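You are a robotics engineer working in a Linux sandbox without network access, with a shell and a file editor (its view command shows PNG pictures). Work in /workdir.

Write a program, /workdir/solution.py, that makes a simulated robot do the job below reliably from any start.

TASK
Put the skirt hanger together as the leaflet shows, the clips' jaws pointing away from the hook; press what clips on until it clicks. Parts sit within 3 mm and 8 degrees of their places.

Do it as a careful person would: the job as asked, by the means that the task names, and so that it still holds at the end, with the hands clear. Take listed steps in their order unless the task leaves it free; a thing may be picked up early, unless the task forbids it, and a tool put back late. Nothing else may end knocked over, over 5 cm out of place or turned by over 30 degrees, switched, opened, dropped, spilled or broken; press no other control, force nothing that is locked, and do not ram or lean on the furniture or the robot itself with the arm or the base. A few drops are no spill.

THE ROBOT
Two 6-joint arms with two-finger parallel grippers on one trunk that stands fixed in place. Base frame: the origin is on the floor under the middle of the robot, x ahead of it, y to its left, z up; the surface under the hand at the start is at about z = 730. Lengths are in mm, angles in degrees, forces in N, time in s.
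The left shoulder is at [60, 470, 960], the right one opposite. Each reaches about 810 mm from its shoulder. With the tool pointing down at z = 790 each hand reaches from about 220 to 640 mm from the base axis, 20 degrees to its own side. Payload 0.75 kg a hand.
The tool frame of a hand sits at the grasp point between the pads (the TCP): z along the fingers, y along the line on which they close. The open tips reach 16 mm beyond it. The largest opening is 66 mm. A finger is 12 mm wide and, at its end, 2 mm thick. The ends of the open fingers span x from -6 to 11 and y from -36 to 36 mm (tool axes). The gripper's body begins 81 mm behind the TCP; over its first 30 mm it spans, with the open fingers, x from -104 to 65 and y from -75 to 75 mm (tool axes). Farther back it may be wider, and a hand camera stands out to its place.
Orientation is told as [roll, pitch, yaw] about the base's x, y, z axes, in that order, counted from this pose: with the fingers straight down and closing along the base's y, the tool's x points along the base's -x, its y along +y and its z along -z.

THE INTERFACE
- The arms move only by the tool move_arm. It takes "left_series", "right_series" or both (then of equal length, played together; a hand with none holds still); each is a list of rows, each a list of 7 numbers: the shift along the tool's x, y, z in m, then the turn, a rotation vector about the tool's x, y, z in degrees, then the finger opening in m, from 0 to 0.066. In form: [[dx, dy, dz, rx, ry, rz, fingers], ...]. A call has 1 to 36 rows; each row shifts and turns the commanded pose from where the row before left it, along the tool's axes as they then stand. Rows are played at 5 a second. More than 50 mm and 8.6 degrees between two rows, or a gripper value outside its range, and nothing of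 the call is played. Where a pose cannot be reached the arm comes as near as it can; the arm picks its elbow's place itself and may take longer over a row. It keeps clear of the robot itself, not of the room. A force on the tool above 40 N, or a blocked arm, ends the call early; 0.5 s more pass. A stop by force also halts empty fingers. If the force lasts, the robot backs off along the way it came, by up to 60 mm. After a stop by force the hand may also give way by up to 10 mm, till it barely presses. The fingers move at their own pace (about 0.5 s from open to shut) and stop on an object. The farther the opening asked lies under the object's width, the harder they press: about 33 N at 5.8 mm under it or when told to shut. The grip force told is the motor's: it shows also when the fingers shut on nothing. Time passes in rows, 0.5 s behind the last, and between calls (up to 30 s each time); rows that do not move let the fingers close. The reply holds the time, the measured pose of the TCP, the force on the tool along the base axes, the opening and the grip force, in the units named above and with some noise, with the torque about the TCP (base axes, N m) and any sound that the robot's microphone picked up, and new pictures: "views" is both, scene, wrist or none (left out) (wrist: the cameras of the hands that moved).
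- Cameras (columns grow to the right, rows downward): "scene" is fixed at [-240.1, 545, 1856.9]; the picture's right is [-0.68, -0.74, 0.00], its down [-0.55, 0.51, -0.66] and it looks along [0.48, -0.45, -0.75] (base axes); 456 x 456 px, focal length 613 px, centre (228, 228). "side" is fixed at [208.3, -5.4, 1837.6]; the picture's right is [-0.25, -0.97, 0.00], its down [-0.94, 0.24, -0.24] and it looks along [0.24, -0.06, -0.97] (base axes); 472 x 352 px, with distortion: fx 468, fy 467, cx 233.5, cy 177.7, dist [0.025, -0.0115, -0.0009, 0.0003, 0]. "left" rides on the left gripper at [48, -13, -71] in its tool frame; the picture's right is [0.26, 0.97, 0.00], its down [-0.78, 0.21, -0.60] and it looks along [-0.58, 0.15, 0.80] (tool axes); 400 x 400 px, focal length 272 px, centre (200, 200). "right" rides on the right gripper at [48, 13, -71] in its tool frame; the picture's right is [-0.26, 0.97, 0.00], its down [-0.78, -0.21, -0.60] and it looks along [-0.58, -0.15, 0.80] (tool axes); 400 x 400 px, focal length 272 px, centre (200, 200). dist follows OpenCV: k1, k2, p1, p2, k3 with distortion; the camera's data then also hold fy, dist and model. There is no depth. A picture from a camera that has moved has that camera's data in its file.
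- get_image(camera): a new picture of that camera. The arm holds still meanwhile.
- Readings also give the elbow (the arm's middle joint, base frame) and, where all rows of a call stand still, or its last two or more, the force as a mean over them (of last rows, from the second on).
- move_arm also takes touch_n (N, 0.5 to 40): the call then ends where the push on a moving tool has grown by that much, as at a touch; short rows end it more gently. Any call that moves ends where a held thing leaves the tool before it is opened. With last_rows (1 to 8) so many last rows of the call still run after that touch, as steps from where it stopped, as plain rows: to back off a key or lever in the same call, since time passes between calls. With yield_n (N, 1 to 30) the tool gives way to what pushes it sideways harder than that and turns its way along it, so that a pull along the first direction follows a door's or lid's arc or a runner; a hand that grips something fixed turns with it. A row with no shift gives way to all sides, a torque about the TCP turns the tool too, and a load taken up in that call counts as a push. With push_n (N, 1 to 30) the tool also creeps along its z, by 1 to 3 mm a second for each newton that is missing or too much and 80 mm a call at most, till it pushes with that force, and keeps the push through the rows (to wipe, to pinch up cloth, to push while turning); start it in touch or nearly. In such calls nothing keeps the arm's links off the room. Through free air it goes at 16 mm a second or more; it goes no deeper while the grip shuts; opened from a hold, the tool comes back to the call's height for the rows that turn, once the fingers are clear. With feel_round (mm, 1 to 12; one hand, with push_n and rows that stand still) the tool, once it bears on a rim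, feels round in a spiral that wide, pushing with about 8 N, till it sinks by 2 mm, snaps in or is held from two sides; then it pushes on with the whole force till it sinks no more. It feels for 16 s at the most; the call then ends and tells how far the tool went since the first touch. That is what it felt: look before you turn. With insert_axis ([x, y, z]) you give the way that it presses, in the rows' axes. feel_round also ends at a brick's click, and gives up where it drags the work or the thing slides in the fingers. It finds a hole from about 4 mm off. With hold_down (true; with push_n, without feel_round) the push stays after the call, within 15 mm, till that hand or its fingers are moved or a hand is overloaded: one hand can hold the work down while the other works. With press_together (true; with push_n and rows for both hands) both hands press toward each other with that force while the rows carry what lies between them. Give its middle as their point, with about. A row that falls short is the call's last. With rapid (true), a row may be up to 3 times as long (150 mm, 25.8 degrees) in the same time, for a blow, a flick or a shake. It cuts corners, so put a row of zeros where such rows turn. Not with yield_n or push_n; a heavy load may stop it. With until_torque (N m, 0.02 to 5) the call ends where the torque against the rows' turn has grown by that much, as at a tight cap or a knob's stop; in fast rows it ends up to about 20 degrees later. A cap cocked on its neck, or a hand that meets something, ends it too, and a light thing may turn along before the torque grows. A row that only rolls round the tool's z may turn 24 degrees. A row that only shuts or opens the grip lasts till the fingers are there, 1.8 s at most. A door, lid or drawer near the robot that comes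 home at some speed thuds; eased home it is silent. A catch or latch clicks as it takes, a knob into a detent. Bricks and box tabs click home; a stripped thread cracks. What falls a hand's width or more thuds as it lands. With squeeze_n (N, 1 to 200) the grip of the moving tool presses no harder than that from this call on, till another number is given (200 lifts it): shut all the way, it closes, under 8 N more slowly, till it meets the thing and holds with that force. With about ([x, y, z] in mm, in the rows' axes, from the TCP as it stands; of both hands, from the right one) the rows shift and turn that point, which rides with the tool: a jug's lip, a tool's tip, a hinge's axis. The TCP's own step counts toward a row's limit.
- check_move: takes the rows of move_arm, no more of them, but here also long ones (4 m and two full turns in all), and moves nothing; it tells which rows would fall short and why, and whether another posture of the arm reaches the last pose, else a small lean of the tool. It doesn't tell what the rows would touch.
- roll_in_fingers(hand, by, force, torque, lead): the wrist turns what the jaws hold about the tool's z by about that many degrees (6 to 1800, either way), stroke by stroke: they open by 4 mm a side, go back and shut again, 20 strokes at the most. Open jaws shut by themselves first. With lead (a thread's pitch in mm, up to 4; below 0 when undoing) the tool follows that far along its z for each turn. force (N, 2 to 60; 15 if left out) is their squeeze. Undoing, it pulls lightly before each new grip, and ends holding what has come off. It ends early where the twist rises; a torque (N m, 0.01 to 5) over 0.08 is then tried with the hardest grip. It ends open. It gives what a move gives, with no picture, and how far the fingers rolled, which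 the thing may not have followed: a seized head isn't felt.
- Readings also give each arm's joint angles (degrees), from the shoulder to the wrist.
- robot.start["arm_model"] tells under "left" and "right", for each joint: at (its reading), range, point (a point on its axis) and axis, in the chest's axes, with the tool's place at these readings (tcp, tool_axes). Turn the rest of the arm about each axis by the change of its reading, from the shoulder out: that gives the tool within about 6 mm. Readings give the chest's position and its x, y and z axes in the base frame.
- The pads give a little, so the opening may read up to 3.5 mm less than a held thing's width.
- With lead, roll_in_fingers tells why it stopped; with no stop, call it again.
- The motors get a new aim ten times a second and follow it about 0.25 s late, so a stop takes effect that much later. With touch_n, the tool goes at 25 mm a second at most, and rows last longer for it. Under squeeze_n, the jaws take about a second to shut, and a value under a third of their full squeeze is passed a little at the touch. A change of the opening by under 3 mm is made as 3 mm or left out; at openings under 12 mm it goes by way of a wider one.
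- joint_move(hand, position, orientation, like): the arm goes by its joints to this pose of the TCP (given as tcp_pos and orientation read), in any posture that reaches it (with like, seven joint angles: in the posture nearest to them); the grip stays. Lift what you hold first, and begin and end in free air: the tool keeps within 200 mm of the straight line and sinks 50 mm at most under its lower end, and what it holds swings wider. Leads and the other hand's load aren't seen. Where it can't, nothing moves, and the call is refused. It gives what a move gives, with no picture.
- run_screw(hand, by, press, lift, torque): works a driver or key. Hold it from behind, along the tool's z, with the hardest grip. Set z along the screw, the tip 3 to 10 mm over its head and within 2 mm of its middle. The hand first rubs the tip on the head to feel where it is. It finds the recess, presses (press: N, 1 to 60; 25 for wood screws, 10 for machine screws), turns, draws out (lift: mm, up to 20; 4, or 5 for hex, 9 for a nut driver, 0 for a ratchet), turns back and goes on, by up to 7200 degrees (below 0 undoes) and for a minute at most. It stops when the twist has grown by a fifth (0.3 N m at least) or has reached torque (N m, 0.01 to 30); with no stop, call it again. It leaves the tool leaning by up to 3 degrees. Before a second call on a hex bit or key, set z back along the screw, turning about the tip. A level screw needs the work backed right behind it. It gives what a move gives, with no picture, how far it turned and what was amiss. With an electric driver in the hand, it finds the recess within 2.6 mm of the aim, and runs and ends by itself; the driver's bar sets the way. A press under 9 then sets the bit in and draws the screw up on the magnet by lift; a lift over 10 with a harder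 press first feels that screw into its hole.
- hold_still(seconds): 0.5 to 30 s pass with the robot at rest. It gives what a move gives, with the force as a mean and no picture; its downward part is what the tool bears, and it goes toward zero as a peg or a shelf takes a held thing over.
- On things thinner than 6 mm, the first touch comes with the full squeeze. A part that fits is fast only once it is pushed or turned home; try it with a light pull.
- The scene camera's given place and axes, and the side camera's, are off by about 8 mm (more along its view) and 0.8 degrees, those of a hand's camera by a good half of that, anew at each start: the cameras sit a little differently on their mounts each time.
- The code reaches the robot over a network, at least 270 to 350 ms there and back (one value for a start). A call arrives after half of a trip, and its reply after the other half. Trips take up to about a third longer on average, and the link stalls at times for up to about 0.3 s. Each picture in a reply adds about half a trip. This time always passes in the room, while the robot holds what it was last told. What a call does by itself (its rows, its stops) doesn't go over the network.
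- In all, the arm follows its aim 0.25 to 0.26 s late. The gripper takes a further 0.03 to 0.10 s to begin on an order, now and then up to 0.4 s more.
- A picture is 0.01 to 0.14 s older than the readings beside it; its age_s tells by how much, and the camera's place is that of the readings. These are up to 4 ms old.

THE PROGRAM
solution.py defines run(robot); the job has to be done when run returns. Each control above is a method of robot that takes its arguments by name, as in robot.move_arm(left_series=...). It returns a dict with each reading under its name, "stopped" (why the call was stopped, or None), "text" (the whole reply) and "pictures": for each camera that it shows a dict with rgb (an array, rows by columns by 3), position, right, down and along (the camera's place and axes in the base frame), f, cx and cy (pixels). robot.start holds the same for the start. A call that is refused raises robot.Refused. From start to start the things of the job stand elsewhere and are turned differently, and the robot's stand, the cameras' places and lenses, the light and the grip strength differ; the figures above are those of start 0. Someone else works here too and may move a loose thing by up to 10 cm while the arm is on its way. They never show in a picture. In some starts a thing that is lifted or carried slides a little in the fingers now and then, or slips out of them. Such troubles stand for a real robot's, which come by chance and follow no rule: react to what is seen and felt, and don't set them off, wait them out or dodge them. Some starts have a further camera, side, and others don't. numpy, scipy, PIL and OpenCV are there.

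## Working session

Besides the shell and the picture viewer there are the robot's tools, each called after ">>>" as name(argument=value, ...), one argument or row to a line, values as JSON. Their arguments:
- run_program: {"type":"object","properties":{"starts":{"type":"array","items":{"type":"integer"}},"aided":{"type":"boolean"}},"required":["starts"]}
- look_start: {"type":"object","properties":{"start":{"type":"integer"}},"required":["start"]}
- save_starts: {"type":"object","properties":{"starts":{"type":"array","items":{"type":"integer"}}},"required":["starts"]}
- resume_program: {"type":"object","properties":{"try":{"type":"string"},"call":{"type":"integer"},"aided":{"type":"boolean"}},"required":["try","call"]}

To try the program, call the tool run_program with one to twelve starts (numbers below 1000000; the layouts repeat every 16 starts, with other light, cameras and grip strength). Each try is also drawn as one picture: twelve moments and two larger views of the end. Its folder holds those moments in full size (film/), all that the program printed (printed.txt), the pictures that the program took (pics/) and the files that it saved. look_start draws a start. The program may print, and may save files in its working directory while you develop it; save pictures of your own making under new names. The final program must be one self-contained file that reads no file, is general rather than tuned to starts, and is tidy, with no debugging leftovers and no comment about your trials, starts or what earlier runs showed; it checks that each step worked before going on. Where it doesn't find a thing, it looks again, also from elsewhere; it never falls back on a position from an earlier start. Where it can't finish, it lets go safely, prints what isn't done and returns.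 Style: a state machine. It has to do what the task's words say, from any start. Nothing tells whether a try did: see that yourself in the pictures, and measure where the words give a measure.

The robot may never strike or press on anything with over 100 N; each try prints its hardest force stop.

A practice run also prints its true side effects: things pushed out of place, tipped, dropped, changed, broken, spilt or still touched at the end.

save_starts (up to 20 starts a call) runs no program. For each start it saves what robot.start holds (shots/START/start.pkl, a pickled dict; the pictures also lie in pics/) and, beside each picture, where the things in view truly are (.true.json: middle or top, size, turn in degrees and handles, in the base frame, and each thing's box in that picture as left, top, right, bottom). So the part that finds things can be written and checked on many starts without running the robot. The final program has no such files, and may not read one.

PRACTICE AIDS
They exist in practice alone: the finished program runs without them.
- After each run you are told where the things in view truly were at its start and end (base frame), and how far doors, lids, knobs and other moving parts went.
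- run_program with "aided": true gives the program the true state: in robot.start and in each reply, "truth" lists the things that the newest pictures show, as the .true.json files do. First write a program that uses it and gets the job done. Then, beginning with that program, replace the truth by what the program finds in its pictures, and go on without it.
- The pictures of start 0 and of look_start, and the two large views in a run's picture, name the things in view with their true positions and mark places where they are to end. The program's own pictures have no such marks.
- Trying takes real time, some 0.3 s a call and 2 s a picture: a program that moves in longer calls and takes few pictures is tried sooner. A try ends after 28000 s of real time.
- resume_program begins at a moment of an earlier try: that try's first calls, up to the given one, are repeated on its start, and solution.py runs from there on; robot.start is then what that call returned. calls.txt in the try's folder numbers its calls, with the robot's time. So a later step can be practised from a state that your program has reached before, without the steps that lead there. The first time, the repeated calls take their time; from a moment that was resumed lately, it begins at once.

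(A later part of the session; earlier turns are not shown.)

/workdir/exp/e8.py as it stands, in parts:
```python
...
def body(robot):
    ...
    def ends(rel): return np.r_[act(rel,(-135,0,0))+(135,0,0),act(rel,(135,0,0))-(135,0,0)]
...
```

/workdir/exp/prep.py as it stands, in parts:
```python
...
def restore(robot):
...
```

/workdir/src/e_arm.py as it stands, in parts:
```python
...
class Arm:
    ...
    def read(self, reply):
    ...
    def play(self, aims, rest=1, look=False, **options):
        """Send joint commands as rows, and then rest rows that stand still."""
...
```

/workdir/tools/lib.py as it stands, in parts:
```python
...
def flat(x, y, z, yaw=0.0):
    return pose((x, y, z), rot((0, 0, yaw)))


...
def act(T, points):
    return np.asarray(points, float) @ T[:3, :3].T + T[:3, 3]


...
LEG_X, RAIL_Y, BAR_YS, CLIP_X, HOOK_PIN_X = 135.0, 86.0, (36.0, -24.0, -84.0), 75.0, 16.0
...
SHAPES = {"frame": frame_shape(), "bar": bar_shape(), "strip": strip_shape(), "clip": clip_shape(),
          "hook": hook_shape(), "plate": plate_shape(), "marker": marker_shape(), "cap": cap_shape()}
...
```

```bash
cd /workdir && cat src/d_vision.py
```

```text
# ---------------------------------------------------------------------------- vision

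Fit = namedtuple("Fit", "pose seen share information")


def tones(rgb, white):
    """Red against green, green against blue and brightness, all as logarithms against the table's."""
    t = np.log(rgb + 6) - white
    return t[..., 0] - t[..., 1], t[..., 1] - t[..., 2], t.mean(-1)


def table_white(rgb):
    """The table's colour: the bright, nearly grey part of a picture of it."""
    t = np.log(cv2.GaussianBlur(rgb[:230].astype(np.float32), (0, 0), 1) + 6)
    a, b, light = t[..., 0] - t[..., 1], t[..., 1] - t[..., 2], t.mean(-1)
    grey = (np.abs(a - 0.06) < 0.12) & (np.abs(b - 0.11) < 0.16) & (light > np.percentile(light, 30))
    return np.median(t[grey] if grey.sum() > 2000 else t.reshape(-1, 3), axis=0)


def likeness(tone, stuff):
    """How much colours look like a stuff, from 0 to 1."""
    a, b, light = tone
    grey = ramp(np.abs(a), 0.2, 0.1) * ramp(b, 0.24, 0.12)
    if stuff == WOOD:
        return ramp(b + 0.5 * a, 0.14, 0.28) * ramp(a, 0.0, 0.08) * ramp(b, 0.8, 0.65)
    if stuff == BROWN:
        return ramp(a - 0.6 * b, 0.02, 0.1) * ramp(a, 0.05, 0.13) * ramp(b, -0.08, -0.01)
    if stuff == PINK:
        return ramp(a - b, 0.15, 0.4) * ramp(b, 0.08, 0.0)
    if stuff == YELLOW:
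        return ramp(b, 0.45, 0.7)
    if stuff == GREEN:
        return ramp(a, -0.1, -0.2)
    if stuff == DARK:
        return grey * ramp(light, -0.15, -0.45)
    return grey


def contrast(inner, outer, stuff):
    """How much a change from the inner to the outer colour looks like the outline of a stuff."""
    darker = outer[2] - inner[2]
    change = np.sqrt(darker ** 2 + 4 * (inner[0] - outer[0]) ** 2 + 4 * (inner[1] - outer[1]) ** 2)
    if stuff == STEEL:
        return ramp(change, 0.04, 0.3) * (0.3 + 0.7 * likeness(inner, STEEL))
    if stuff == HOLE:
        return np.maximum(ramp(-darker, 0.1, 0.5), 0.6 * ramp(change, 0.05, 0.4))
    if stuff in (RIB, FINGER):
        return ramp(darker, 0.15, 0.6)
    if stuff == PIN:
        return ramp(outer[0] + outer[1] - inner[0] - inner[1], 0.05, 0.2)
    if stuff == LABEL:
        return np.clip(likeness(outer, PINK) - likeness(inner, PINK), 0, 1)
    gate = np.clip(likeness(inner, stuff) - likeness(outer, stuff), 0, 1)
    if stuff in (DARK, BROWN):
        gate = np.maximum(gate, 0.7 * ramp(darker, 0.15, 0.6) * ramp(inner[2], -0.2, -0.6))
    return gate


class View:
    """A hand camera's picture, with the camera's pose as the calibrated arm gives it."""

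    def __init__(self, picture, camera, white):
        self.rgb = cv2.GaussianBlur(picture["rgb"].astype(np.float32), (0, 0), 0.6)
        self.f, self.centre = picture["f"], np.array([picture["cx"], picture["cy"]]) - 0.5
        self.camera, self.white = camera, white
        self.size = np.array(self.rgb.shape[1::-1])
        self.blind = np.zeros(self.rgb.shape[:2], np.uint8)

    def pixels(self, points):
        """Where points, given in the camera's frame, lie in the picture."""
        return points[..., :2] / np.maximum(points[..., 2:], 1) * self.f + self.centre

    def mask_fingers(self, tool, opening):
        for k, piece in product((-1, 1), FINGER_PIECES):
            corners = (np.array(piece) + (0, opening / 2, 0)) * (1, k, 1)
            uv = self.pixels(act(inv(self.camera) @ tool, corners))
            cv2.fillConvexPoly(self.blind, cv2.convexHull(np.clip(uv, -2e4, 2e4).astype(np.int32)), 1)
        self.blind = cv2.dilate(self.blind, cv2.getStructuringElement(cv2.MORPH_ELLIPSE, (9, 9)))

    def sample(self, image, uv, border=cv2.BORDER_REPLICATE):
        uv = uv.astype(np.float32)
        return cv2.remap(image, uv[..., 0], uv[..., 1], cv2.INTER_LINEAR, borderMode=border)

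    def shows(self, points):
        """Which points, given in the camera's frame, lie in the picture and clear of the fingers."""
        uv = self.pixels(points)
        inside = (points[..., 2] > 20) & (uv > 2).all(-1) & (uv < self.size - 3).all(-1)
        u, v = np.moveaxis(np.clip(uv, 0, self.size - 1).round().astype(int), -1, 0)
        return inside & (self.blind[v, u] == 0)

    def visible(self, shape, T, others):
        """The shape's edge points that should show, with their normals in the picture and their weights."""
        M = inv(self.camera) @ T
        eye = inv(M)[:3, 3]
        points, out, outline, crease = shape.contour(eye)
        i = np.flatnonzero((outline | crease) & self.shows(act(M, points)))
        pixel = act(M, points[i])[:, 2:] / self.f
        beside = out[i] * pixel * 2.5
        lost = shape.hides(eye, points[i] + unit(eye - points[i]) * (1 + shape.radius[i, None]))
        lost |= outline[i] & shape.hides(eye, points[i] + beside, np.where(shape.crisp[i], -1, shape.stuff[i]))
        for other, where in others:
            A = inv(where) @ T
            for side in (beside, -beside):
                lost |= other.hides(act(A, eye), act(A, points[i] + side))
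        i = i[~lost]
        uv = self.pixels(act(M, points[i]))
        run = (self.pixels(act(M, points[i] + 0.1 * shape.along[i])) - uv) * 10
        normal = unit(run)[:, ::-1] * (1, -1)
        normal *= np.sign((normal * (self.pixels(act(M, points[i] + 0.1 * out[i])) - uv)).sum(1))[:, None]
        weight = np.minimum(np.linalg.norm(run, axis=1) * shape.length[i] / 3, 1.5)
        return i, uv, normal, weight, crease[i]

    def profiles(self, uv, normal, stuff, crease, span):
        """Along each normal: offsets, how much each looks like the edge, and the edge's exact offset."""
        offsets = np.arange(-span - 3, span + 3.01, 0.5)
        grid = uv[:, None] + normal[:, None] * offsets[None, :, None]
        run = normal[:, None, ::-1] * (1, -1)
        rgb = sum(self.sample(self.rgb, grid + k * run) for k in (-1, 0, 1)) / 3
        tone = np.array(tones(rgb, self.white))
        inner, outer = np.roll(tone, 4, 2), np.roll(tone, -4, 2)
        gate = np.zeros(rgb.shape[:2])
        for s in np.unique(stuff):
            gate[stuff == s] = contrast(inner[:, stuff == s], outer[:, stuff == s], s)
        fold = crease & np.isin(stuff, (BROWN, DARK, YELLOW))
        fall = inner[2, fold] - outer[2, fold]
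        gate[fold] = np.maximum(ramp(fall, 0.05, 0.4), 0.4 * ramp(-fall, 0.05, 0.4))
        slope = np.linalg.norm(np.roll(rgb, -1, 1) - np.roll(rgb, 1, 1), axis=-1)
        before, after = np.roll(slope, 1, 1), np.roll(slope, -1, 1)
        free = (self.sample(self.blind, grid) == 0) & (grid > 0).all(-1) & (grid < self.size - 1).all(-1)
        score = gate * slope / (slope + 6) * ((slope >= before) & (slope > after) & free & (np.abs(offsets) <= span))
        exact = offsets + 0.25 * (before - after) / np.minimum(before - 2 * slope + after, -1e-6)
        return offsets, score, exact

    def motion(self, points, normal, pivot):
        """Pixels that edge points (camera frame) move along their normals per mm and degree about the pivot."""
        P = inv(self.camera) @ pivot
        g = np.c_[normal, -(normal * points[:, :2]).sum(1) / points[:, 2]] * self.f / points[:, 2:]
        return np.c_[g @ P[:3, :3], np.radians(np.cross(points - P[:3, 3], g)) @ P[:3, :3]]

    def search(self, J, weight, offsets, score, sigma, x):
        """The twist that lays the most edge points on edges, by ever finer random search."""
        random = np.random.default_rng(0)
        rows = np.arange(len(J))[::max(1, len(J) // 250)]
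        J, weight, score = J[rows], weight[rows], score[rows].astype(np.float32)
        reach = np.sqrt(((J * sigma) ** 2).sum(1)).mean()
        tries = random.normal(size=(2500, 6)) * sigma * 1.3
        tries[0] = 0
        for spread in (0.35, 0.2, 0.1, 0.05, 0.025):
            width = max(0.8, reach * spread)
            blurred = cv2.GaussianBlur(score, (0, 0), sigmaX=2 * width, sigmaY=0.01) * 5 * width
            index = np.clip(((tries @ J.T - offsets[0]) * 2).round().astype(int), 0, len(offsets) - 1)
            merit = np.minimum(blurred, 1)[np.arange(len(J)), index] @ weight / weight.sum()
            merit -= 0.008 * (((tries + x) / sigma) ** 2).sum(1)
            best = tries[np.argsort(-merit)[:25]]
            mixed = best[random.integers(25, size=(3, 1000))]
            tries = np.vstack([best, mixed[0] + 0.5 * (mixed[1] - mixed[2])
                               + random.normal(size=(1000, 6)) * sigma * spread * random.random((1000, 1))])
        return best[0]

    def fit(self, shape, guess, sigma, pivot=None, others=()):
        """The shape's pose. The guess is off by about sigma (3 shifts, 3 turns) in the axes of the pivot."""
        sigma = np.asarray(sigma, float)
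        pivot = pose(guess[:3, 3]) if pivot is None else pivot
        T, information = guess, np.zeros((6, 6))
        for span in (None, 5, 3, 2):
            i, uv, normal, weight, crease = self.visible(shape, T, others)
            if weight.sum() < 6:
                return Fit(T, weight.sum(), 0.0, information)

            def state():
                M = inv(self.camera) @ T
                points = act(M, shape.contour(inv(M)[:3, 3])[0][i])
                return (((self.pixels(points) - uv) * normal).sum(1), self.motion(points, normal, pivot),
                        untwist(inv(pivot) @ T @ inv(guess) @ pivot))

            if span is None:
                _, J, x = state()
                reach = np.clip(round(3 * np.percentile(np.sqrt(((J * sigma) ** 2).sum(1)), 80)), 4, 60)
                offsets, score, _ = self.profiles(uv, normal, shape.stuff[i], crease, reach)
                T = pivot @ twist(self.search(J, weight, offsets, score, sigma, x)) @ inv(pivot) @ T
                continue
            offsets, score, exact = self.profiles(uv, normal, shape.stuff[i], crease, span)
            pick = (np.arange(len(i)), (score * np.exp(-0.5 * (offsets / (0.6 * span)) ** 2)).argmax(1))
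            found, trust = exact[pick], ramp(score[pick], 0.05, 0.4)
            for scale in (span / 2.5, span / 4, span / 5):
                moved, J, x = state()
                miss = moved - found
                w = weight * trust / (1 + (miss / scale) ** 2) ** 2 / 0.6 ** 2
                information = J.T @ (J * w[:, None])
                step = np.linalg.solve(information + np.diag(sigma ** -2), -J.T @ (w * miss) - x / sigma ** 2)
                T = pivot @ twist(step) @ inv(pivot) @ T
        share = weight @ (trust * ramp(np.abs(state()[0] - found), 1.5, 0.7)) / weight.sum()
        return Fit(T, weight.sum(), share, information)


class Plan:
    """A map of the table from above, made of views."""
    CELL = 2.0
    X, Y = np.meshgrid(np.arange(150, 760, CELL), np.arange(-760, 560, CELL))

    def __init__(self, views):
        self.views = views

    def layer(self, stuff, z):
        """For each cell at height z: 1 if it looks like the stuff, -1 if not, 0 if no view shows it."""
        total, weights = np.zeros(self.X.shape), np.full(self.X.shape, 1e-4)
        for view in self.views:
            points = act(inv(view.camera), np.dstack([self.X, self.Y, np.full(self.X.shape, z)]))
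            steep = (view.camera[2, 3] - z) / np.linalg.norm(points, axis=-1)
            weight = view.shows(points) * steep ** 8 * (steep > 0.5)
            like = likeness(tones(view.rgb, view.white), stuff).astype(np.float32)
            total += weight * (2 * view.sample(like, view.pixels(points)) - 1)
            weights += weight
        return (total / weights).astype(np.float32)

    def spot(self, shape, stuff, z, top, period=360, count=1):
        """The best flat poses of a shape lying at height z, each with a score of at most 1."""
        layer = self.layer(stuff, z + top)
        blocks = [b[3] for b in shape.blocks if b[2] == stuff]
        half = int(max(np.linalg.norm(b, axis=1).max() for b in blocks) / self.CELL) + 9
        padded = np.pad(layer, half)
        best, turn = np.full(layer.shape, -9.0), np.zeros(layer.shape)
        for yaw in np.arange(0, period, min(10, 200 / half)):
            body = np.zeros((2 * half + 1,) * 2, np.uint8)
            for b in blocks:
                corners = b @ rot((0, 0, yaw))[:2, :2].T / self.CELL + half
                cv2.fillConvexPoly(body, (corners * 16).round().astype(np.int32), 1, shift=4)
            gap = cv2.distanceTransform(1 - body, cv2.DIST_L2, 3)
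            around = (gap > 2) & (gap < 6.5)
            stencil = (body / body.sum() - around / around.sum()) / 2
            score = cv2.matchTemplate(padded, stencil.astype(np.float32), cv2.TM_CCORR)
            turn[score > best], best = yaw, np.maximum(best, score)
        found = []
        for _ in range(count):
            cell = np.unravel_index(best.argmax(), best.shape)
            T = flat(self.X[cell], self.Y[cell], z, turn[cell])
            found.append((best[cell], T))
            local = np.abs(act(inv(T), np.dstack([self.X, self.Y, 0 * self.X]))[..., :2])
            best[(local < np.abs(np.vstack(blocks)).max(0) + 9).all(-1)] = -9
        return found
```

```bash
cd /workdir && cat src/e_arm.py
```

```text
# ---------------------------------------------------------------------------- arms

JOINTS = [0, 1, 3, 4, 5, 6]
OPEN = 66.0
CLEAR = TABLE + 75
TRUNK_FRONT = 188.0
HAND_HULL = np.array([(65, 0, -90), (12, 77, -90), (12, -77, -90), (-14, 77, -90), (-14, -77, -90), (-36, 0, -90),
                      (0, 45, 0), (0, -45, 0)])
TIP = np.array([3.8, 0.0, 15.7])


def pinch(point, yaw, lean=0.0):
    """The tool's pose that brings the middle of the fingers' ends to a point."""
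    return pose(point, hand(yaw, lean)) @ pose(-TIP)


def euler(angles):
    return rot((0, 0, angles[2])) @ rot((0, angles[1], 0)) @ rot((angles[0], 0, 0)) @ HAND_DOWN


def euler_of(R):
    R = R @ HAND_DOWN
    return [float(a) for a in np.degrees([np.arctan2(R[2, 1], R[2, 2]), -np.arcsin(R[2, 0]),
                                          np.arctan2(R[1, 0], R[0, 0])])]


class Chain:
    """An arm's kinematics as its motors read it."""

    def __init__(self, model, chest):
        self.at, self.limits = np.array(model["at"])[JOINTS], np.array(model["range"])[JOINTS]
        self.points = act(chest, np.array(model["point"])[JOINTS])
        self.axes = unit(np.array(model["axis"])[JOINTS]) @ chest[:3, :3].T
        u, _, v = np.linalg.svd(np.array(model["tool_axes"]).T)
        self.tool = chest @ pose(model["tcp"], u @ v)

    def forward(self, q, jacobian=False):
        """The tool's pose, and how it shifts (mm) and turns (degrees) per degree of each joint."""
        R, t, points, axes = np.eye(3), np.zeros(3), [], []
        for point, axis, angle in zip(self.points, self.axes, q - self.at):
            points.append(R @ point + t)
            axes.append(R @ axis)
            turn = rot(axes[-1] * angle)
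            R, t = turn @ R, turn @ (t - points[-1]) + points[-1]
        T = pose(t, R) @ self.tool
        if not jacobian:
            return T
        return T, np.vstack([np.radians(np.cross(axes, T[:3, 3] - points)).T, np.transpose(axes)])

    def inverse(self, goal, q):
        """Joint angles near q that give the goal, or None."""
        scale = np.array([1, 1, 1, 3.5, 3.5, 3.5])
        for _ in range(25):
            T, J = self.forward(q, True)
            miss = np.r_[goal[:3, 3] - T[:3, 3], rotvec(goal[:3, :3] @ T[:3, :3].T)] * scale
            if np.linalg.norm(miss) < 0.02:
                return q
            J = J * scale[:, None]
            step = np.linalg.solve(J.T @ J + 0.003 * np.eye(6), J.T @ miss)
            q = q + step * min(1, 25 / np.abs(step).max())
        return None

    def solve(self, goal):
        """Joint angles for the goal with the elbow up and the wrist unflipped, or None."""
        wrist = act(goal, (0, 0, -200)) - self.points[1]
        distance, across = np.linalg.norm(wrist), np.linalg.norm(wrist[:2])
        if not 230 < distance < 592:
            return None
        bend = np.degrees(np.arccos(distance / 606))
        slope = np.degrees(np.arctan2(wrist[2], across))
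        bearing = np.degrees(np.arctan2(wrist[1], wrist[0]))
        q = np.array([bearing * self.axes[0, 2], 78.7 - slope - bend, 11.3 + 2 * bend, 0, 90 + slope - bend, 0])
        rest = rotvec(self.forward(q)[:3, :3].T @ goal[:3, :3])[2]
        q[5] = rest * np.sign(self.axes[5] @ self.tool[:3, 2])
        q = self.inverse(goal, q)
        if q is not None:
            q[5] = wrap(q[5])
        return q

    def margin(self, q):
        """Degrees to the nearest joint limit, to a straight elbow or to a straight wrist."""
        return min((q - self.limits[:, 0]).min(), (self.limits[:, 1] - q).min(), q[2] - 33, q[4] - 8)


class Unreachable(Exception):
    pass


class Arm:
    """An arm that is commanded in true poses: it makes up for its readings' errors and for its joints' friction."""
    SLACK = np.array([0.35, 0.6, 0.45, 0.2, 0.15, 0.25])
    SAG = np.array([0.0, 0.7, 0.3, 0.0, 0.05, 0.0])
    GRAIN = np.array([0.04, 0.06, 0.08, 0.2, 0.2, 0.2])

    def __init__(self, robot, name):
        self.robot, self.name, start = robot, name, robot.start
        self.side = 1 if name == "left" else -1
        self.chain = Chain(start["arm_model"][name], pose(start["chest position"], np.array(start["chest axes"]).T))
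        self.error = np.zeros(12)
        self.drawn_mount = pose((48, -12.7 * self.side, -71.1),
                                rot((-31.18, -24.0, 72.42) if name == "left" else (-25.7, -33.39, 100.81)))
        self.mount, self.mount_fits = self.drawn_mount, []
        self.white = table_white(start["pictures"][name]["rgb"])
        self.opening = OPEN
        self.sag, self.slack = self.SAG, self.SLACK
        self.read(start)
        self.command = self.q

    def read(self, reply):
        self.reply = reply
        self.measured = pose(reply[self.name + "_tcp_pos"], euler(reply[self.name + "_orientation"]))
        q = np.array(reply[self.name + "_joint angles"])[JOINTS]
        exact = self.chain.inverse(self.measured, q)
        self.q = q if exact is None else exact
        self.width = reply[self.name + "_grip_width"]
        self.force = np.array(reply[self.name + "_ft_force"])

    def true_pose(self, q, error=None):
        error = self.error if error is None else error
        return pose(error[6:9]) @ self.chain.forward(q + error[:6])

    def camera_pose(self, q, error=None):
        error = self.error if error is None else error
        return self.true_pose(q, error) @ pose(R=rot(error[9:])) @ self.mount

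    @property
    def tool(self):
        return self.true_pose(self.q)

    def joints(self, goal, near=None):
        """The readings at which the tool truly has the goal pose, or None if it is out of reach."""
        goal = pose(-self.error[6:9]) @ goal
        q = self.chain.solve(goal) if near is None else self.chain.inverse(goal, near + self.error[:6])
        if q is None or self.chain.margin(q - self.error[:6]) < 1.5:
            return None
        hull = act(self.chain.forward(q - self.error[:6]), HAND_HULL)
        if (hull[hull[:, 2] < 930, 0] < TRUNK_FRONT).any():
            return None
        return q - self.error[:6]

    def path(self, goals, step=35.0):
        """Joint angles along straight lines through the goals, one set a row."""
        path, q = [], self.q
        for goal in goals:
            end = self.joints(goal)
            if end is None:
                raise Unreachable(self.name)
            origin, begin = self.true_pose(q)[:3, 3], q
            turn = np.abs(end - begin)[[0, 3, 4, 5]].sum()
            count = int(max(np.linalg.norm(goal[:3, 3] - origin) / step, turn / 7.5)) + 1
            for f in np.arange(1, count + 1) / count:
                between = begin + f * (end - begin)
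                T = pose(origin + f * (goal[:3, 3] - origin), self.true_pose(between)[:3, :3])
                q = self.joints(T, between)
                q = between if q is None or np.abs(q - between).max() > 20 else q
                path.append(q)
        return path

    def aims(self, path):
        """The commands that make the joints follow a path despite their friction, and each joint's last sense."""
        aims, q, aim, sense = [], self.q, self.command, np.zeros(6)
        for goal in path:
            moves = np.abs(goal - q) > self.GRAIN
            sense = np.where(moves, np.sign(goal - q), sense)
            aim = np.where(sense == 0, aim, goal - self.sag + sense * self.slack)
            q = np.where(moves, goal, q)
            aims.append(aim)
        return aims, sense

    def play(self, aims, rest=1, look=False, **options):
        """Send joint commands as rows, and then rest rows that stand still."""
        rows, reached, q = [], [], self.command
        for aim in list(aims) + [None] * rest:
            aim = q if aim is None else aim
            row = untwist(inv(self.chain.forward(q)) @ self.chain.forward(aim))
            parts = int(max(np.linalg.norm(row[:3]) / 45, np.linalg.norm(row[3:]) / 8)) + 1
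            for f in np.arange(1, parts + 1) / parts:
                reached.append(q + f * (aim - q))
            q = aim
        for a, b in zip([self.command] + reached, reached):
            row = untwist(inv(self.chain.forward(a)) @ self.chain.forward(b))
            rows.append([*(row[:3] / 1000).tolist(), *row[3:].tolist(), self.opening / 1000])
        for first in range(0, len(rows), 36):
            last = min(first + 36, len(rows))
            if look and last == len(rows):
                options["views"] = "wrist"
            self.read(self.robot.move_arm(**{self.name + "_series": rows[first:last]}, **options))
            self.command = reached[last - 1]
            if self.reply["stopped"] or any("out of reach" in key for key in self.reply):
                self.resume()
                return False
        return True

    def resume(self):
        """Command the arm to where it is, so that its command is known."""
        aim = self.q - self.sag
        T = self.chain.forward(aim)
        self.read(self.robot.joint_move(hand=self.name, position=T[:3, 3].tolist(), orientation=euler_of(T[:3, :3]),
                                        like=np.insert(aim, 2, 0).tolist()))
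        self.command = aim

    def go(self, *goals, step=35.0, **options):
        return self.follow(self.path(goals, step), **options)

    def follow(self, path, free=True, **options):
        """Follow a path. In free air, what the joints fall short by tells how they sag and rub."""
        aims, sense = self.aims(path)
        done = self.play(aims, **options)
        if done and free:
            miss = np.clip(self.q - path[-1], -1, 1) * np.abs(sense)
            self.sag = self.sag + 0.5 * miss
            self.slack = np.clip(self.slack - 0.3 * sense * miss, 0.3 * self.SLACK, 2.5 * self.SLACK)
        return done

    def settle(self, goal, within=1.0, tries=3, **options):
        """Go to the goal, and again while the hand has come to rest too far off it."""
        done = self.go(goal, step=8, **options)
        for _ in range(tries - 1):
            if done and np.linalg.norm((self.tool - goal)[:3, 3] * (1, 1, 0.7)) > within:
                done = self.go(goal, **options)
        return done

    def grip(self, opening, **options):
        self.opening = float(np.clip(opening, 0, OPEN))
        return self.play([], rest=3, **options)

    def travel(self, goal, **options):
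        """Go to the goal by a way that stays above everything on the table."""
        here = self.tool
        stops = [raised(T, CLEAR - T[2, 3]) for T in (here, goal) if T[2, 3] < CLEAR - 5]
        return self.go(*(stops if apart(here, goal) > 15 else []), goal, **options)

    def park(self):
        self.travel(pose((300, 380 * self.side, 930), hand(-20 * self.side)))

    def over(self, point, yaw, height, lean=0.0):
        """A pose in reach that points the fingers at a place from some way off, as upright as may be."""
        across = unit(np.cross(point - self.chain.points[1], UP))
        for tilt in (0, 10, 20, 30, -10, 40):
            R = rot(across * tilt) @ hand(yaw, lean)
            T = pose(point - R[:, 2] * height, R)
            if self.joints(T) is not None and self.joints(raised(T, max(0, CLEAR - T[2, 3]))) is not None:
                return T
        return None

    def bearing(self, point):
        """The yaw at which the hand is not twisted when it is over a point."""
        return np.degrees(np.arctan2(*(point - self.chain.points[1])[1::-1]))

    def look(self):
        self.read(self.robot.get_image(camera=self.name))

    def picture(self):
        if self.name not in self.reply.get("pictures", {}):
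            self.look()
        return self.reply["pictures"][self.name]

    def view(self):
        """What the hand's camera sees now."""
        view = View(self.picture(), self.camera_pose(self.q), self.white)
        view.mask_fingers(self.tool, self.width)
        return view

    def find_mount(self):
        """Find how the camera sits on the hand, from the open fingers in its picture."""
        view = View(self.picture(), np.eye(4), self.white)
        fit = view.fit(finger_shape(self.width), inv(self.drawn_mount), (3.2, 3.2, 6, 0.35, 0.35, 0.35), np.eye(4))
        if fit.share > 0.75:
            self.mount_fits.append(untwist(fit.pose @ self.drawn_mount))
            self.mount = self.drawn_mount @ inv(twist(np.median(self.mount_fits, axis=0)))
```

```bash
cd /workdir && cat src/f_bench.py tools/dev.py exp/prep.py exp/e8.py tools/build.sh tools/see.py
```

```text
# ---------------------------------------------------------------------------- the bench

Sighting = namedtuple("Sighting", "arm q frame weight lay")


class Bench:
    """Both arms and the frame. Sightings of the frame tell where it lies and how far the arms' readings are off."""
    ERROR_SPREAD = np.array([1, 1.5, 1.5, 2.5, 2.5, 2, 6, 6, 4, 0.3, 0.3, 0.3])

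    def __init__(self, robot):
        self.arms = self.left, self.right = Arm(robot, "left"), Arm(robot, "right")
        self.lays, self.sightings = [], []
        self.random = np.random.default_rng(1)
        self.frame = None

    def search_frame(self, arm, attempt):
        """A rough pose of the frame from pictures taken high above the table, or None."""
        views = []
        x, y = ((340, -130), (420, -60), (300, -220), (440, -200))[attempt % 4]
        for turn, lean in ((0, -20), (-15, 12), (40, -5)):
            place = np.array([x, y if arm is self.right else y + 170, 1020.0])
            arm.travel(arm.over(place, -arm.side * (15 + turn), 0, lean), look=True)
            arm.find_mount()
            views.append(arm.view())
        score, guess = Plan(views).spot(SHAPES["frame"], WOOD, TABLE, 7.7)[0]
        log("search", score, guess[:2, 3], yaw_of(guess))
        return guess if score > 0.35 else None

    def sight_frame(self, arm, sigma, others=()):
        """Fit the frame in the arm's picture, and add that to the calibration."""
        view = arm.view()
        fit = view.fit(SHAPES["frame"], self.frame, sigma, pose(act(arm.tool, (0, 0, -40))), others)
        log("sight", arm.name, fit.seen, fit.share, untwist(inv(self.frame) @ fit.pose))
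        if fit.share < 0.6 or fit.seen < 60:
            return False
        spread = np.linalg.inv(fit.information + 1e-4 * np.eye(6)) + np.diag([0.4] * 3 + [0.2] * 3) ** 2
        self.sightings.append(Sighting(arm, arm.q, inv(view.camera) @ fit.pose,
                                       np.linalg.cholesky(np.linalg.inv(spread)).T, len(self.lays) - 1))
        self.adjust()
        return True

    def adjust(self):
        """The arms' errors and the frame's places that agree best with all sightings."""
        x = np.r_[self.left.error, self.right.error, np.ravel(self.lays)]
        prior = np.r_[np.tile(self.ERROR_SPREAD ** -2, 2), np.zeros(len(x) - 24)]
        for _ in range(2):
            H, g = np.diag(prior + 1e-6), prior * x
            for s in self.sightings:
                def miss(v):
                    pivot = pose(act(s.arm.true_pose(s.q), (0, 0, -40)))
                    seen = s.arm.camera_pose(s.q, v[:12]) @ s.frame
                    return s.weight @ untwist(inv(pivot) @ seen @ inv(flat(v[12], v[13], TABLE, v[14])) @ pivot)

                used = np.r_[np.arange(12) + 12 * self.arms.index(s.arm), np.arange(3) + 24 + 3 * s.lay]
                r = miss(x[used])
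                J = np.array([miss(x[used] + 0.01 * e) - r for e in np.eye(15)]).T / 0.01
                trust = 1 if s is self.sightings[-1] and _ == 0 else 1 / max(1, np.linalg.norm(r) / 4)
                H[np.ix_(used, used)] += trust * J.T @ J
                g[used] += trust * J.T @ r
            x = x - np.linalg.solve(H, g)
        self.left.error, self.right.error, self.lays = x[:12], x[12:24], list(x[24:].reshape(-1, 3))
        self.frame = flat(*self.lays[-1][:2], TABLE, self.lays[-1][2])

    def lay_frame(self, guess):
        self.frame = guess
        self.lays.append(np.array([guess[0, 3], guess[1, 3], yaw_of(guess)]))

    def viewpoint(self, arm, heights):
        """A pose that shows much of the frame, in a posture unlike those that have seen it before."""
        known = [s.q for s in self.sightings if s.arm is arm] + [arm.q]
        best, merit = None, 0
        for _ in range(40):
            point = act(self.frame, (self.random.choice((-120, 120)), self.random.choice((70, 70, -50)), 8))
            T = arm.over(point, arm.bearing(point) + self.random.uniform(-150, 150), self.random.uniform(*heights),
                         self.random.uniform(-12, 22))
            if T is None or T[0, 3] > 520:
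                continue
            view = View(arm.picture(), T @ arm.mount, arm.white)
            view.mask_fingers(T, OPEN)
            shown = view.visible(SHAPES["frame"], self.frame, ())[4].sum()
            novelty = min(np.linalg.norm((arm.joints(T) - q) * (1, 1, 1, 1, 1, 0.3)) for q in known)
            if min(shown, 350) * novelty > merit:
                best, merit = T, min(shown, 350) * novelty
        return best

    def calibrate(self, arm, count):
        """Look at the frame from several sides. Tells whether it was where it was thought to be."""
        seen = 0
        for attempt in range(count + 3):
            known = sum(s.arm is arm for s in self.sightings)
            goal = self.viewpoint(arm, (170, 220) if known < 2 else (70, 150))
            if goal is not None:
                arm.travel(goal, look=True)
                fresh = not any(s.lay == len(self.lays) - 1 for s in self.sightings)
                scale = 1 if known < 2 or fresh else 0.4
                seen += self.sight_frame(arm, np.array([7, 7, 6, 2, 2, 2.5]) * scale)
            if seen == count:
                return True
        return False

    def survey(self, arm, wide=False):
        """A map of the table on the arm's side."""
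        middle = 240 if arm is self.left else -430
        spots = [(290, -70, 0), (290, 70, 0), (430, -80, 0), (430, 50, 0), (530, -20, 0)]
        views = []
        for x, y, turn in spots:
            goal = arm.over(np.array([x, middle + y, TABLE]), turn, 230)
            if goal is not None:
                arm.travel(goal, look=True)
                views.append(arm.view())
        return Plan(views)

    def frame_way(self, goal, lane):
        """Poses that take the frame to the goal; it is turned in the middle of the lane between the trays."""
        (x, y), yaw = self.frame[:2, 3], yaw_of(self.frame)
        end = np.array([*goal[:2, 3], yaw + wrap(yaw_of(goal) - yaw)])
        corners = [np.array([x, y, yaw]), end]
        if abs(end[2] - yaw) > 8:
            corners[1:1] = np.array([(x, lane, yaw), (end[0], lane, yaw), (end[0], lane, end[2])])
        way = corners[:1]
        for a, b in zip(corners, corners[1:]):
            count = int(np.abs((b - a) / (25, 25, 8)).max() + 0.8)
            way += [a + (b - a) * (k + 1) / count for k in range(count)]
        return [flat(x, y, TABLE, yaw) for x, y, yaw in way]

    def frame_hold(self, way):
        """The arm and the grasp that take the frame farthest along a way, the wood's width there, and how far."""
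        spots = [(k * LEG_X, y, 90, 17.6) for k in (-1, 1) for y in (-54, 6, 56)]
        spots += [(x, RAIL_Y, 0, 25) for x in (-105, -55, 55, 105)]
        best, merit = None, 0
        for arm, (x, y, yaw, width), turn, lean in product(self.arms, spots, (0, 180), (0, 20, -20)):
            grasp = pinch((x, y, 1.5 + 0.08 * abs(lean)), yaw + turn, lean)
            q = arm.joints(way[0] @ grasp)
            if q is None or act(way[0], (x, y, 0))[0] > 500 or arm.joints(raised(way[0] @ grasp, 60)) is None:
                continue
            reached, margin = 0, 20
            while reached < len(way) and q is not None and arm.chain.margin(q) > 4:
                reached, margin = reached + 1, min(margin, arm.chain.margin(q))
                q = arm.joints(way[reached % len(way)] @ grasp, q)
            if reached - 1 + 0.03 * margin - 0.02 * abs(lean) > merit:
                best, merit = (arm, grasp, width, reached), reached - 1 + 0.03 * margin - 0.02 * abs(lean)
        return best

    def see_frame(self, arm, sigma, pivot=None, others=()):
        """Bring the frame's pose up to date from the arm's picture. Tells whether it was seen."""
        fit = arm.view().fit(SHAPES["frame"], self.frame, sigma, pivot, others)
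        log("see frame", arm.name, fit.seen, fit.share, untwist(inv(self.frame) @ fit.pose))
        if fit.share > 0.6 and fit.seen > 40:
            self.frame = fit.pose
            return True
        return False

    def drag_frame(self, way):
        """Take the frame along a way as far as one grasp allows. Tells whether it was seen afterwards."""
        arm, grasp, width, reached = self.frame_hold(way)
        log("drag", arm.name, P(grasp), reached, len(way))
        self.other(arm).park()
        arm.opening = OPEN
        arm.travel(raised(self.frame @ grasp, 50), look=True)
        if not self.see_frame(arm, (3, 3, 2, 0.5, 0.5, 1), pose(act(self.frame @ grasp, TIP))):
            return False
        arm.opening = width + 20
        arm.go(raised(self.frame @ grasp, 12))
        arm.settle(self.frame @ grasp, 1.5)
        arm.grip(0)
        held = inv(arm.tool) @ self.frame
        log("gripped", arm.width, P(held))
        if abs(arm.width - width) < 4:
            rise = self.frame[2, 3] - TABLE
            arm.go(*(raised(T, rise) @ inv(held) for T in way[1:reached]), step=15)
        log("dragged", arm.width, arm.force)
        self.frame = levelled(arm.tool @ held, TABLE)
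        arm.grip(width + 20)
        arm.go(raised(arm.tool, 25))
        arm.opening = OPEN
        arm.go(raised(arm.tool, 45), look=True)
        seen = self.see_frame(arm, (4, 4, 2, 0.5, 0.5, 3), pose(act(self.frame @ grasp, TIP)))
        self.frame = levelled(self.frame, TABLE)
        return seen

    def other(self, arm):
        return self.right if arm is self.left else self.left



# ---- DEV
import builtins, pickle, traceback, time as _time
LOGF=open('out.txt','w'); DATA=[]; VIEWS=[]; FITS=[]; SPY=[]
def log(*a):
    builtins.print('#%d'%(SPY[0].n if SPY else 0),*[np.round(x,2) if isinstance(x,(np.ndarray,float,np.floating)) else x for x in a],file=LOGF); LOGF.flush()
np.set_printoptions(suppress=True,linewidth=220,precision=2)
class Spy:
    def __init__(s,robot): s.r=robot; s.start=robot.start; s.Refused=robot.Refused; s.n=0; s.calls=[('start',{},robot.start)]; SPY[:]=[s]
    def __getattr__(s,k):
        def f(**kw):
            r=getattr(s.r,k)(**kw); s.n+=1; s.calls.append((k,kw,r))
            extra={a:b for a,b in r.items() if not any(a.startswith(p) for p in('left_','right_','chest','time','text','pictures','truth','stopped')) and 'joints allow' not in a}
            if r.get('stopped') or extra: log('     t=%s'%r.get('time'),k,'STOP' if r.get('stopped') else '',r.get('stopped') or '',extra)
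            return r
        return f
    def dump(s):
        pickle.dump((s.calls,DATA,VIEWS,FITS),open('log.pkl','wb'))
def truth(robot,name=None):
    for k,kw,r in reversed(robot.calls):
        if r.get('truth'):
            t=r['truth']; t=t['things'] if isinstance(t,dict) else t
            return [x for x in t if name is None or name in x['name']]
    return []
def P(T): return '(%.1f %.1f %.1f y%.1f t%.1f)'%(*T[:3,3],yaw_of(T),tilt_of(T))
_view=Arm.view
def _spy_view(self):
    v=_view(self); v.id=len(VIEWS)
    VIEWS.append(dict(n=SPY[0].n,arm=self.name,camera=v.camera,white=v.white,tool=self.tool,width=self.width,q=self.q,error=self.error,picture=self.reply['pictures'][self.name]))
    return v
Arm.view=_spy_view
_fit=View.fit
def _spy_fit(self,shape,guess,sigma,pivot=None,others=()):
    f=_fit(self,shape,guess,sigma,pivot,others)
    if hasattr(self,'id'):
        nm=lambda s:[k for k in SHAPES if SHAPES[k] is s][0]
        FITS.append(dict(view=self.id,shape=nm(shape),guess=guess,sigma=np.array(sigma),pivot=pivot,others=[(nm(s),T) for s,T in others],pose=f.pose,share=f.share,seen=f.seen))
    return f
View.fit=_spy_fit
_follow=Arm.follow
def _spy_follow(self,path,**kw):
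    q0=self.q; r=_follow(self,path,**kw)
    DATA.append(dict(n=SPY[0].n,arm=self.name,q0=q0,q=self.q,command=self.command,goal=path[-1],rows=len(path),sag=self.sag,slack=self.slack,miss=(self.tool-self.true_pose(path[-1]))[:3,3],free=kw.get('free',True)))
    return r
Arm.follow=_spy_follow
def dev_run(robot,body):
    robot=Spy(robot)
    try: body(robot)
    except Exception: log(traceback.format_exc())
    robot.dump()
def run(robot):
    dev_run(robot,body)
def prepare(robot):
    B=Bench(robot); L,R=B.arms
    L.resume();R.resume(); L.park()
    B.lay_frame(B.search_frame(R,0))
    log(B.calibrate(R,6),R.error,P(B.frame),robot.n)
    pr=B.survey(R)
    R.park()
    B.search_frame(L,0)
    log(B.calibrate(L,6),L.error,P(B.frame),robot.n)
    pl=B.survey(L)
    e=[]
    for p in (pr,pl):
        g=p.layer(GREEN,TABLE+6)>0.5
        ys=p.Y[:,0][g.sum(1)>50]; e.append((ys.min(),ys.max()))
    lane=(e[0][1]+e[1][0])/2
    goal=flat(370,np.clip(-110,e[0][1]+175,e[1][0]-168),TABLE,-90)
    for k in range(5):
        log('frame',P(B.frame),truth(robot,'frame'))
        if apart(B.frame,goal)<8 and abs(wrap(yaw_of(B.frame)+90))<4: break
        log(B.drag_frame(B.frame_way(goal,lane)))
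    loose={}
    for p,items in((pr,[('clip',PINK,735,18,180,6),('hook',DARK,743,6,360,1),('plate',BROWN,735,8.6,180,1),('marker',YELLOW,735,16,180,1),('cap',DARK,735,12,10,2)]),(pl,[('bar',STEEL,743,5.4,180,3),('strip',BROWN,743,8.8,180,2)])):
        for n,st,z,top,per,c in items: loose[n]=[T for s,T in p.spot(SHAPES[n],st,z,top,per,c)]
    return B,loose
def mark(B,tag,**extra):
    st=dict(frame=B.frame,arms=[dict(error=a.error,mount=a.mount,white=a.white,sag=a.sag,slack=a.slack,command=a.command,opening=a.opening) for a in B.arms],extra=extra,
            start={k:v for k,v in SPY[0].start.items() if k not in('pictures','truth','text')})
    pickle.dump(st,open('mark_%s.pkl'%tag,'wb')); log('MARK',tag)
def restore(robot):
    import base64
    st=pickle.loads(base64.b64decode(STATE)); now=robot.start
    pic={'rgb':np.full((400,400,3),128,np.uint8)}
    robot.start={**st['start'],**now,'pictures':{'left':pic,'right':pic}}
    B=Bench(robot); B.frame=st['frame']
    for a,d in zip(B.arms,st['arms']):
        a.__dict__.update(d); a.read({**a.reply,'pictures':{}})
    return B,st['extra']
def pick(B,A,name,T,G,width,first):
    sh=SHAPES[name]
    A.opening=OPEN; A.travel(first,look=True)
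    f=A.view().fit(sh,T,(6,6,4,.7,.7,3),pose(act(T@G,TIP))); log(name,f.share,f.seen,P(f.pose),P(T)); T=f.pose
    return T
def grasp(B,A,name,T,G,width):
    sh=SHAPES[name]
    A.opening=width+16; A.go(raised(T@G,14),look=True)
    f=A.view().fit(sh,T,(1.5,1.5,1.5,.3,.3,.4),pose(act(T@G,TIP))); log(name,f.share,f.seen,P(f.pose)); T=f.pose
    A.settle(raised(T@G,11),1.2)
    A.settle(T@G,1.2); log('at',untwist(inv(T@G)@A.tool),A.force)
    A.grip(0,look=True); log('grip',A.width,A.force)
    D=untwist(pose(-TIP)@inv(A.tool)@T@G@pose(TIP))*(1,0,1,0,1,0)
    return pose(TIP)@twist(D)@pose(-TIP)@inv(G)
def inhand(A,name,H,G):
    f=A.view().fit(SHAPES[name],A.tool@H,(1,.7,.7,.5,.5,.7),A.tool@pose(TIP)); H=inv(A.tool)@f.pose
    log('held',f.share,f.seen,untwist(G@H),A.width,A.force); return H
def least_lean(A,T,point,yaw):
    for lean in range(0,45,4):
        G=pinch(point,yaw,lean); q=A.joints(raised(T@G,15))
        if q is not None and A.chain.margin(q)>6: return G
def body(robot):
    B,X=restore(robot); L,R=B.arms; loose=X['loose']
    sh=SHAPES['bar']
    T=min(loose['bar'],key=lambda T:T[1,3]); T=flat(*T[:3,3],wrap(yaw_of(T),180))
    stage=B.frame@flat(0,-54,7.6)
    G=least_lean(L,stage,(0,0,-1),0)
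    T=pick(B,L,'bar',T,G,11.8,L.over(act(T,(-110,0,0)),0,90))
    H=grasp(B,L,'bar',T,G,11.8); H=inhand(L,'bar',H,G)
    L.travel(raised(stage,25)@inv(H),look=True); H=inhand(L,'bar',H,G)
    L.settle(raised(stage,18)@inv(H),2); L.go(raised(stage,-1)@inv(H),step=5,free=False); L.grip(26); L.go(raised(L.tool,40)); L.park()
    G=pinch((0,0,-1),0,0)
    T=pick(B,R,'bar',stage,G,11.8,raised(stage@G,70))
    B.see_frame(R,(3,3,3,.5,.5,.7),pose(act(stage@G,TIP)),[(sh,T)])
    H=grasp(B,R,'bar',T,G,11.8); H=inhand(R,'bar',H,G)
    seat=flat(0,BAR_YS[0],7.6)
    R.go(raised(R.tool,30),raised(B.frame@seat,30)@inv(H),step=15,look=True); H=inhand(R,'bar',H,G)
    FR=levelled(B.frame,TABLE)
    far=act(B.frame@seat,(-140,0,13))
    L.opening=OPEN; L.travel(L.over(far,-90,70,20),look=True)
    mark(B,'b',H=H,loose=loose,FR=FR,G=G)
    def ends(rel): return np.r_[act(rel,(-135,0,0))+(135,0,0),act(rel,(135,0,0))-(135,0,0)]
    def observe(H,FR):
        L.look(); v=L.view(); rel=inv(B.frame)@R.tool@H
        ff=v.fit(SHAPES['frame'],FR,(3,3,3,.4,.4,.5),pose(far),[(sh,FR@rel)]); FR=ff.pose
        fb=v.fit(sh,FR@rel,(2,2,1.5,.5,.8,.8),FR@rel)
        log('  kin',ends(inv(seat)@rel),'obs',ends(inv(FR@seat)@fb.pose),fb.share,ff.share,P(FR))
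        return FR
    for trial in range(5):
        for it in range(3):
            R.settle(raised(B.frame@seat,16.5)@inv(H),0.7,look=True)
            B.see_frame(R,(.7,.7,.7,.15,.15,.15),pose(act(R.tool,TIP)),[(sh,R.tool@H)])
            H=inhand(R,'bar',H,G)
            FR=observe(H,FR)
            e=ends(inv(B.frame@seat)@R.tool@H)
            if np.abs(e[[0,1,3,4]]).max()<0.9: break
        R.go(raised(B.frame@seat,-1)@inv(H),step=2,free=False)
        log('down',ends(inv(B.frame@seat)@R.tool@H),R.force,[(t['centre'],t['yaw'],t['tilt']) for t in truth(robot,'bar')][:1])
        FR=observe(H,FR)
        R.go(raised(B.frame@seat,22)@inv(H),step=3,look=True,free=False); H=inhand(R,'bar',H,G)
        B.see_frame(R,(2,2,.7,.15,.15,.7),pose(act(R.tool,TIP)),[(sh,R.tool@H)])
#!/bin/bash
# usage: build.sh [experiment file [mark file]]
cd /workdir
if [ -n "$1" ]; then cat src/*.py tools/dev.py exp/prep.py "$1" > solution.py; else cat src/*.py > solution.py; fi
if [ -n "$2" ]; then echo "STATE='$(base64 -w0 $2)'" >> solution.py; fi
cat src/*.py > tools/lib.py
python3 -m py_compile solution.py
"""python3 tools/see.py RUN [first_call last_call [scale [cols]]]: montage of the views with the fits drawn in."""
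import sys,pickle
sys.path.insert(0,'/workdir/tools')
from lib import *
np.set_printoptions(suppress=True,linewidth=220,precision=2)
def load(run): return pickle.load(open(f'/workdir/runs/{run}/log.pkl','rb'))
def mkview(d):
    v=View(d['picture'],d['camera'],d['white']); v.mask_fingers(d['tool'],d['width']); return v
def draw(im,v,shape,T,others,s,col):
    i,uv,n,w,c=v.visible(shape,T,others)
    for p in (uv+0.5)*s-0.5: cv2.circle(im,(int(round(p[0]*16)),int(round(p[1]*16))),8 if s<1.5 else 12,col,-1,cv2.LINE_AA,4)
def tile(d,fits,s,crop=None):
    v=mkview(d); im=cv2.resize(d['picture']['rgb'],None,fx=s,fy=s,interpolation=cv2.INTER_CUBIC).copy()
    for f in fits: draw(im,v,SHAPES[f['shape']],f['pose'],[(SHAPES[a],b) for a,b in f['others']],s,(0,255,0) if f['share']>.6 else (255,0,0))
    if crop: im=im[int(crop[1]*s):int(crop[3]*s),int(crop[0]*s):int(crop[2]*s)].copy()
    cv2.putText(im,'#%d %s '%(d['n'],d['arm'][0])+' '.join('%s%.2f'%(f['shape'][0],f['share']) for f in fits[:5]),(2,12),0,0.42,(255,255,0),1,cv2.LINE_AA)
    return im
def sheet(ims,cols,out='/workdir/v/m.png'):
    h=max(i.shape[0] for i in ims); w=max(i.shape[1] for i in ims); rows=(len(ims)+cols-1)//cols
    M=np.zeros((rows*h,min(cols,len(ims))*w,3),np.uint8)
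    for k,i in enumerate(ims): M[k//cols*h:k//cols*h+i.shape[0],k%cols*w:k%cols*w+i.shape[1]]=i
    cv2.imwrite(out,M[...,::-1])
if __name__=='__main__':
    a=sys.argv; calls,DATA,V,F=load(a[1]); lo,hi=(int(a[2]),int(a[3])) if len(a)>3 else (0,10**6)
    s=float(a[4]) if len(a)>4 else 0.8; cols=int(a[5]) if len(a)>5 else 4
    crop=[int(x) for x in a[6].split(',')] if len(a)>6 else None
    seen={}
    for k,d in enumerate(V):
        if lo<=d['n']<=hi: seen.setdefault((d['n'],d['arm']),[d,[]])[1].extend(f for f in F if f['view']==k)
    print(len(seen),'views'); sheet([tile(d,f,s,crop) for d,f in list(seen.values())[:24]],cols)
```

```bash
cd /workdir && cat runs/014_start2/out.txt && ls runs/ && ls runs/014_start2 && head -40 runs/014_start2/calls.txt | cut -c1-200
```

```text
#1 bar 0.88 264.19 (453.6 173.6 744.3 y-0.8 t0.3) (452.0 172.0 743.0 y-2.2 t0.0)
#2 bar 0.93 205.19 (456.1 171.8 743.7 y-0.9 t0.5)
#5 at [ 0.55 -0.54  0.42 -0.07  0.24 -0.09] [-4.   4.5  2.9]
#6 grip 10.9 [-3.6  4.   2.1]
#6 held 0.84 125.16 [ 0.79  0.08  0.95 -0.05 -0.12 -0.27] 10.9 [-3.6  4.   2.1]
#7 held 0.87 124.83 [ 0.48  0.21  0.65 -0.09 -0.34 -0.2 ] 10.9 [-4.   8.9  0.8]
#15 bar 0.92 209.11 (313.4 -91.0 737.0 y-90.0 t0.2) (315.4 -91.9 737.6 y-90.0 t0.0)
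#15 see frame right 109.74 0.9 [-0.23  0.68  0.52  0.07  0.1  -0.01]
#16 bar 0.95 233.05 (313.2 -93.0 736.9 y-90.2 t0.2)
#21 at [-0.01  0.76 -0.35 -0.17 -0.08 -0.11] [-3.  -5.5  2.9]
#22 grip 10.9 [-2.4 -2.7  1.2]
#22 held 0.99 100.59 [ 0.41 -0.34 -0.22  0.02 -0.12 -0.03] 10.9 [-2.4 -2.7  1.2]
#23 held 0.98 100.6 [ 0.43 -0.36 -0.2   0.04 -0.17 -0.03] 10.9 [-5.2 -5.8  1.4]
#24 MARK b
#27 see frame right 189.98 0.84 [-0.52 -0.98  0.85  0.    0.08  0.14]
#27 held 0.97 100.69 [ 0.37 -0.35 -0.19  0.06 -0.23 -0.04] 10.9 [-1.3 -0.5 -4. ]
#28      t=None get_image   {'taken': ''}
#28 Traceback (most recent call last):
  File "solution.py", line 1037, in dev_run
    try: body(robot)
         ~~~~^^^^^^^
  File "solution.py", line 1132, in body
    FR=observe(H,FR)
  File "solution.py", line 1122, in observe
    L.look(); v=L.view(); rel=inv(B.frame)@R.tool@H
    ~~~~~~^^
  File "solution.py", line 784, in look
    self.read(self.robot.get_image(camera=self.name))
    ~~~~~~~~~^^^^^^^^^^^^^^^^^^^^^^^^^^^^^^^^^^^^^^^^
  File "solution.py", line 644, in read
    self.measured = pose(reply[self.name + "_tcp_pos"], euler(reply[self.name + "_orientation"]))
                         ~~~~~^^^^^^^^^^^^^^^^^^^^^^^^
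KeyError: 'left_tcp_pos'

002_start3
003_start0
004_start0
005_start0
006_start0
006_start16
007_start3
008_start3
009_start0
009_start5
010_start1
010_start10
010_start2
010_start6
011_start1
012_start2
013_start2
014_start2
calls.txt
film
film.png
log.pkl
mark_b.pkl
out.txt
pics
printed.txt
solution.py
1 1.0 s joint_move
2 2.0 s joint_move
3 7.5 s move_arm
4 10.6 s move_arm
5 14.2 s move_arm
6 18.1 s move_arm
7 23.2 s move_arm
8 28.9 s move_arm
9 34.0 s move_arm
10 42.1 s move_arm
11 47.2 s move_arm
12 51.5 s move_arm
13 57.6 s move_arm
14 60.6 s move_arm
15 63.7 s move_arm
16 66.1 s move_arm
17 68.4 s move_arm
18 71.0 s move_arm
19 75.5 s move_arm
20 79.0 s move_arm
21 82.8 s move_arm
22 91.1 s move_arm
23 99.7 s move_arm
24 102.4 s move_arm
25 109.7 s move_arm
26 117.1 s move_arm
27 125.1 s move_arm
28 133.8 s move_arm
29 135.7 s move_arm
30 141.5 s move_arm
31 143.9 s move_arm
32 146.4 s move_arm
33 148.6 s move_arm
34 150.6 s move_arm
35 154.0 s move_arm
36 158.9 s move_arm
37 160.6 s move_arm
38 162.1 s move_arm
39 163.7 s move_arm
40 168.4 s move_arm
```

View /workdir/start0/pics/000_scene.png

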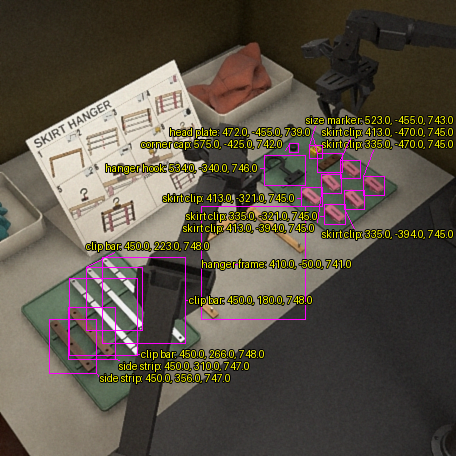

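View /workdir/start0/pics/000_side.png

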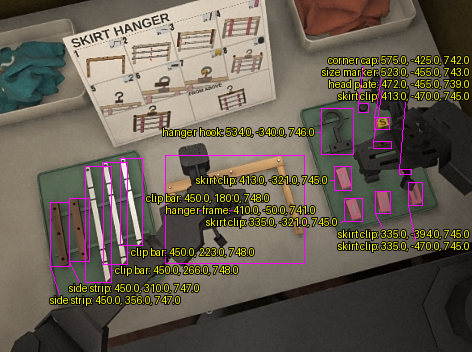

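```bash
cd /workdir && python3 - <<'E'
import re
s=open('src/e_arm.py').read()
s=s.replace("""        self.read(self.robot.get_image(camera=self.name))
""","""        self.play([], look=True)
""")
open('src/e_arm.py','w').write(s)
e=open('exp/e8.py').read()
head=e[:e.index('def body')]
tail=e[e.index('    def ends(rel)'):]
open('exp/e9.py','w').write(head+"""def body(robot):
    B,X=restore(robot); L,R=B.arms; loose=X['loose']; H,FR,G=X['H'],X['FR'],X['G']
    sh=SHAPES['bar']; seat=flat(0,BAR_YS[0],7.6); far=act(B.frame@seat,(-140,0,13))
"""+tail)
E
tools/build.sh exp/e9.py runs/014_start2/mark_b.pkl; sed -n 60,75p runs/014_start2/calls.txt
```

```text
60 216.7 s move_arm
61 218.4 s move_arm
62 219.9 s move_arm
63 221.2 s move_arm
64 222.4 s move_arm
65 223.8 s move_arm
66 225.1 s move_arm
67 226.7 s move_arm
68 230.0 s move_arm
69 234.8 s move_arm
70 236.5 s move_arm
71 237.9 s move_arm
72 239.3 s move_arm
73 239.9 s get_image
```

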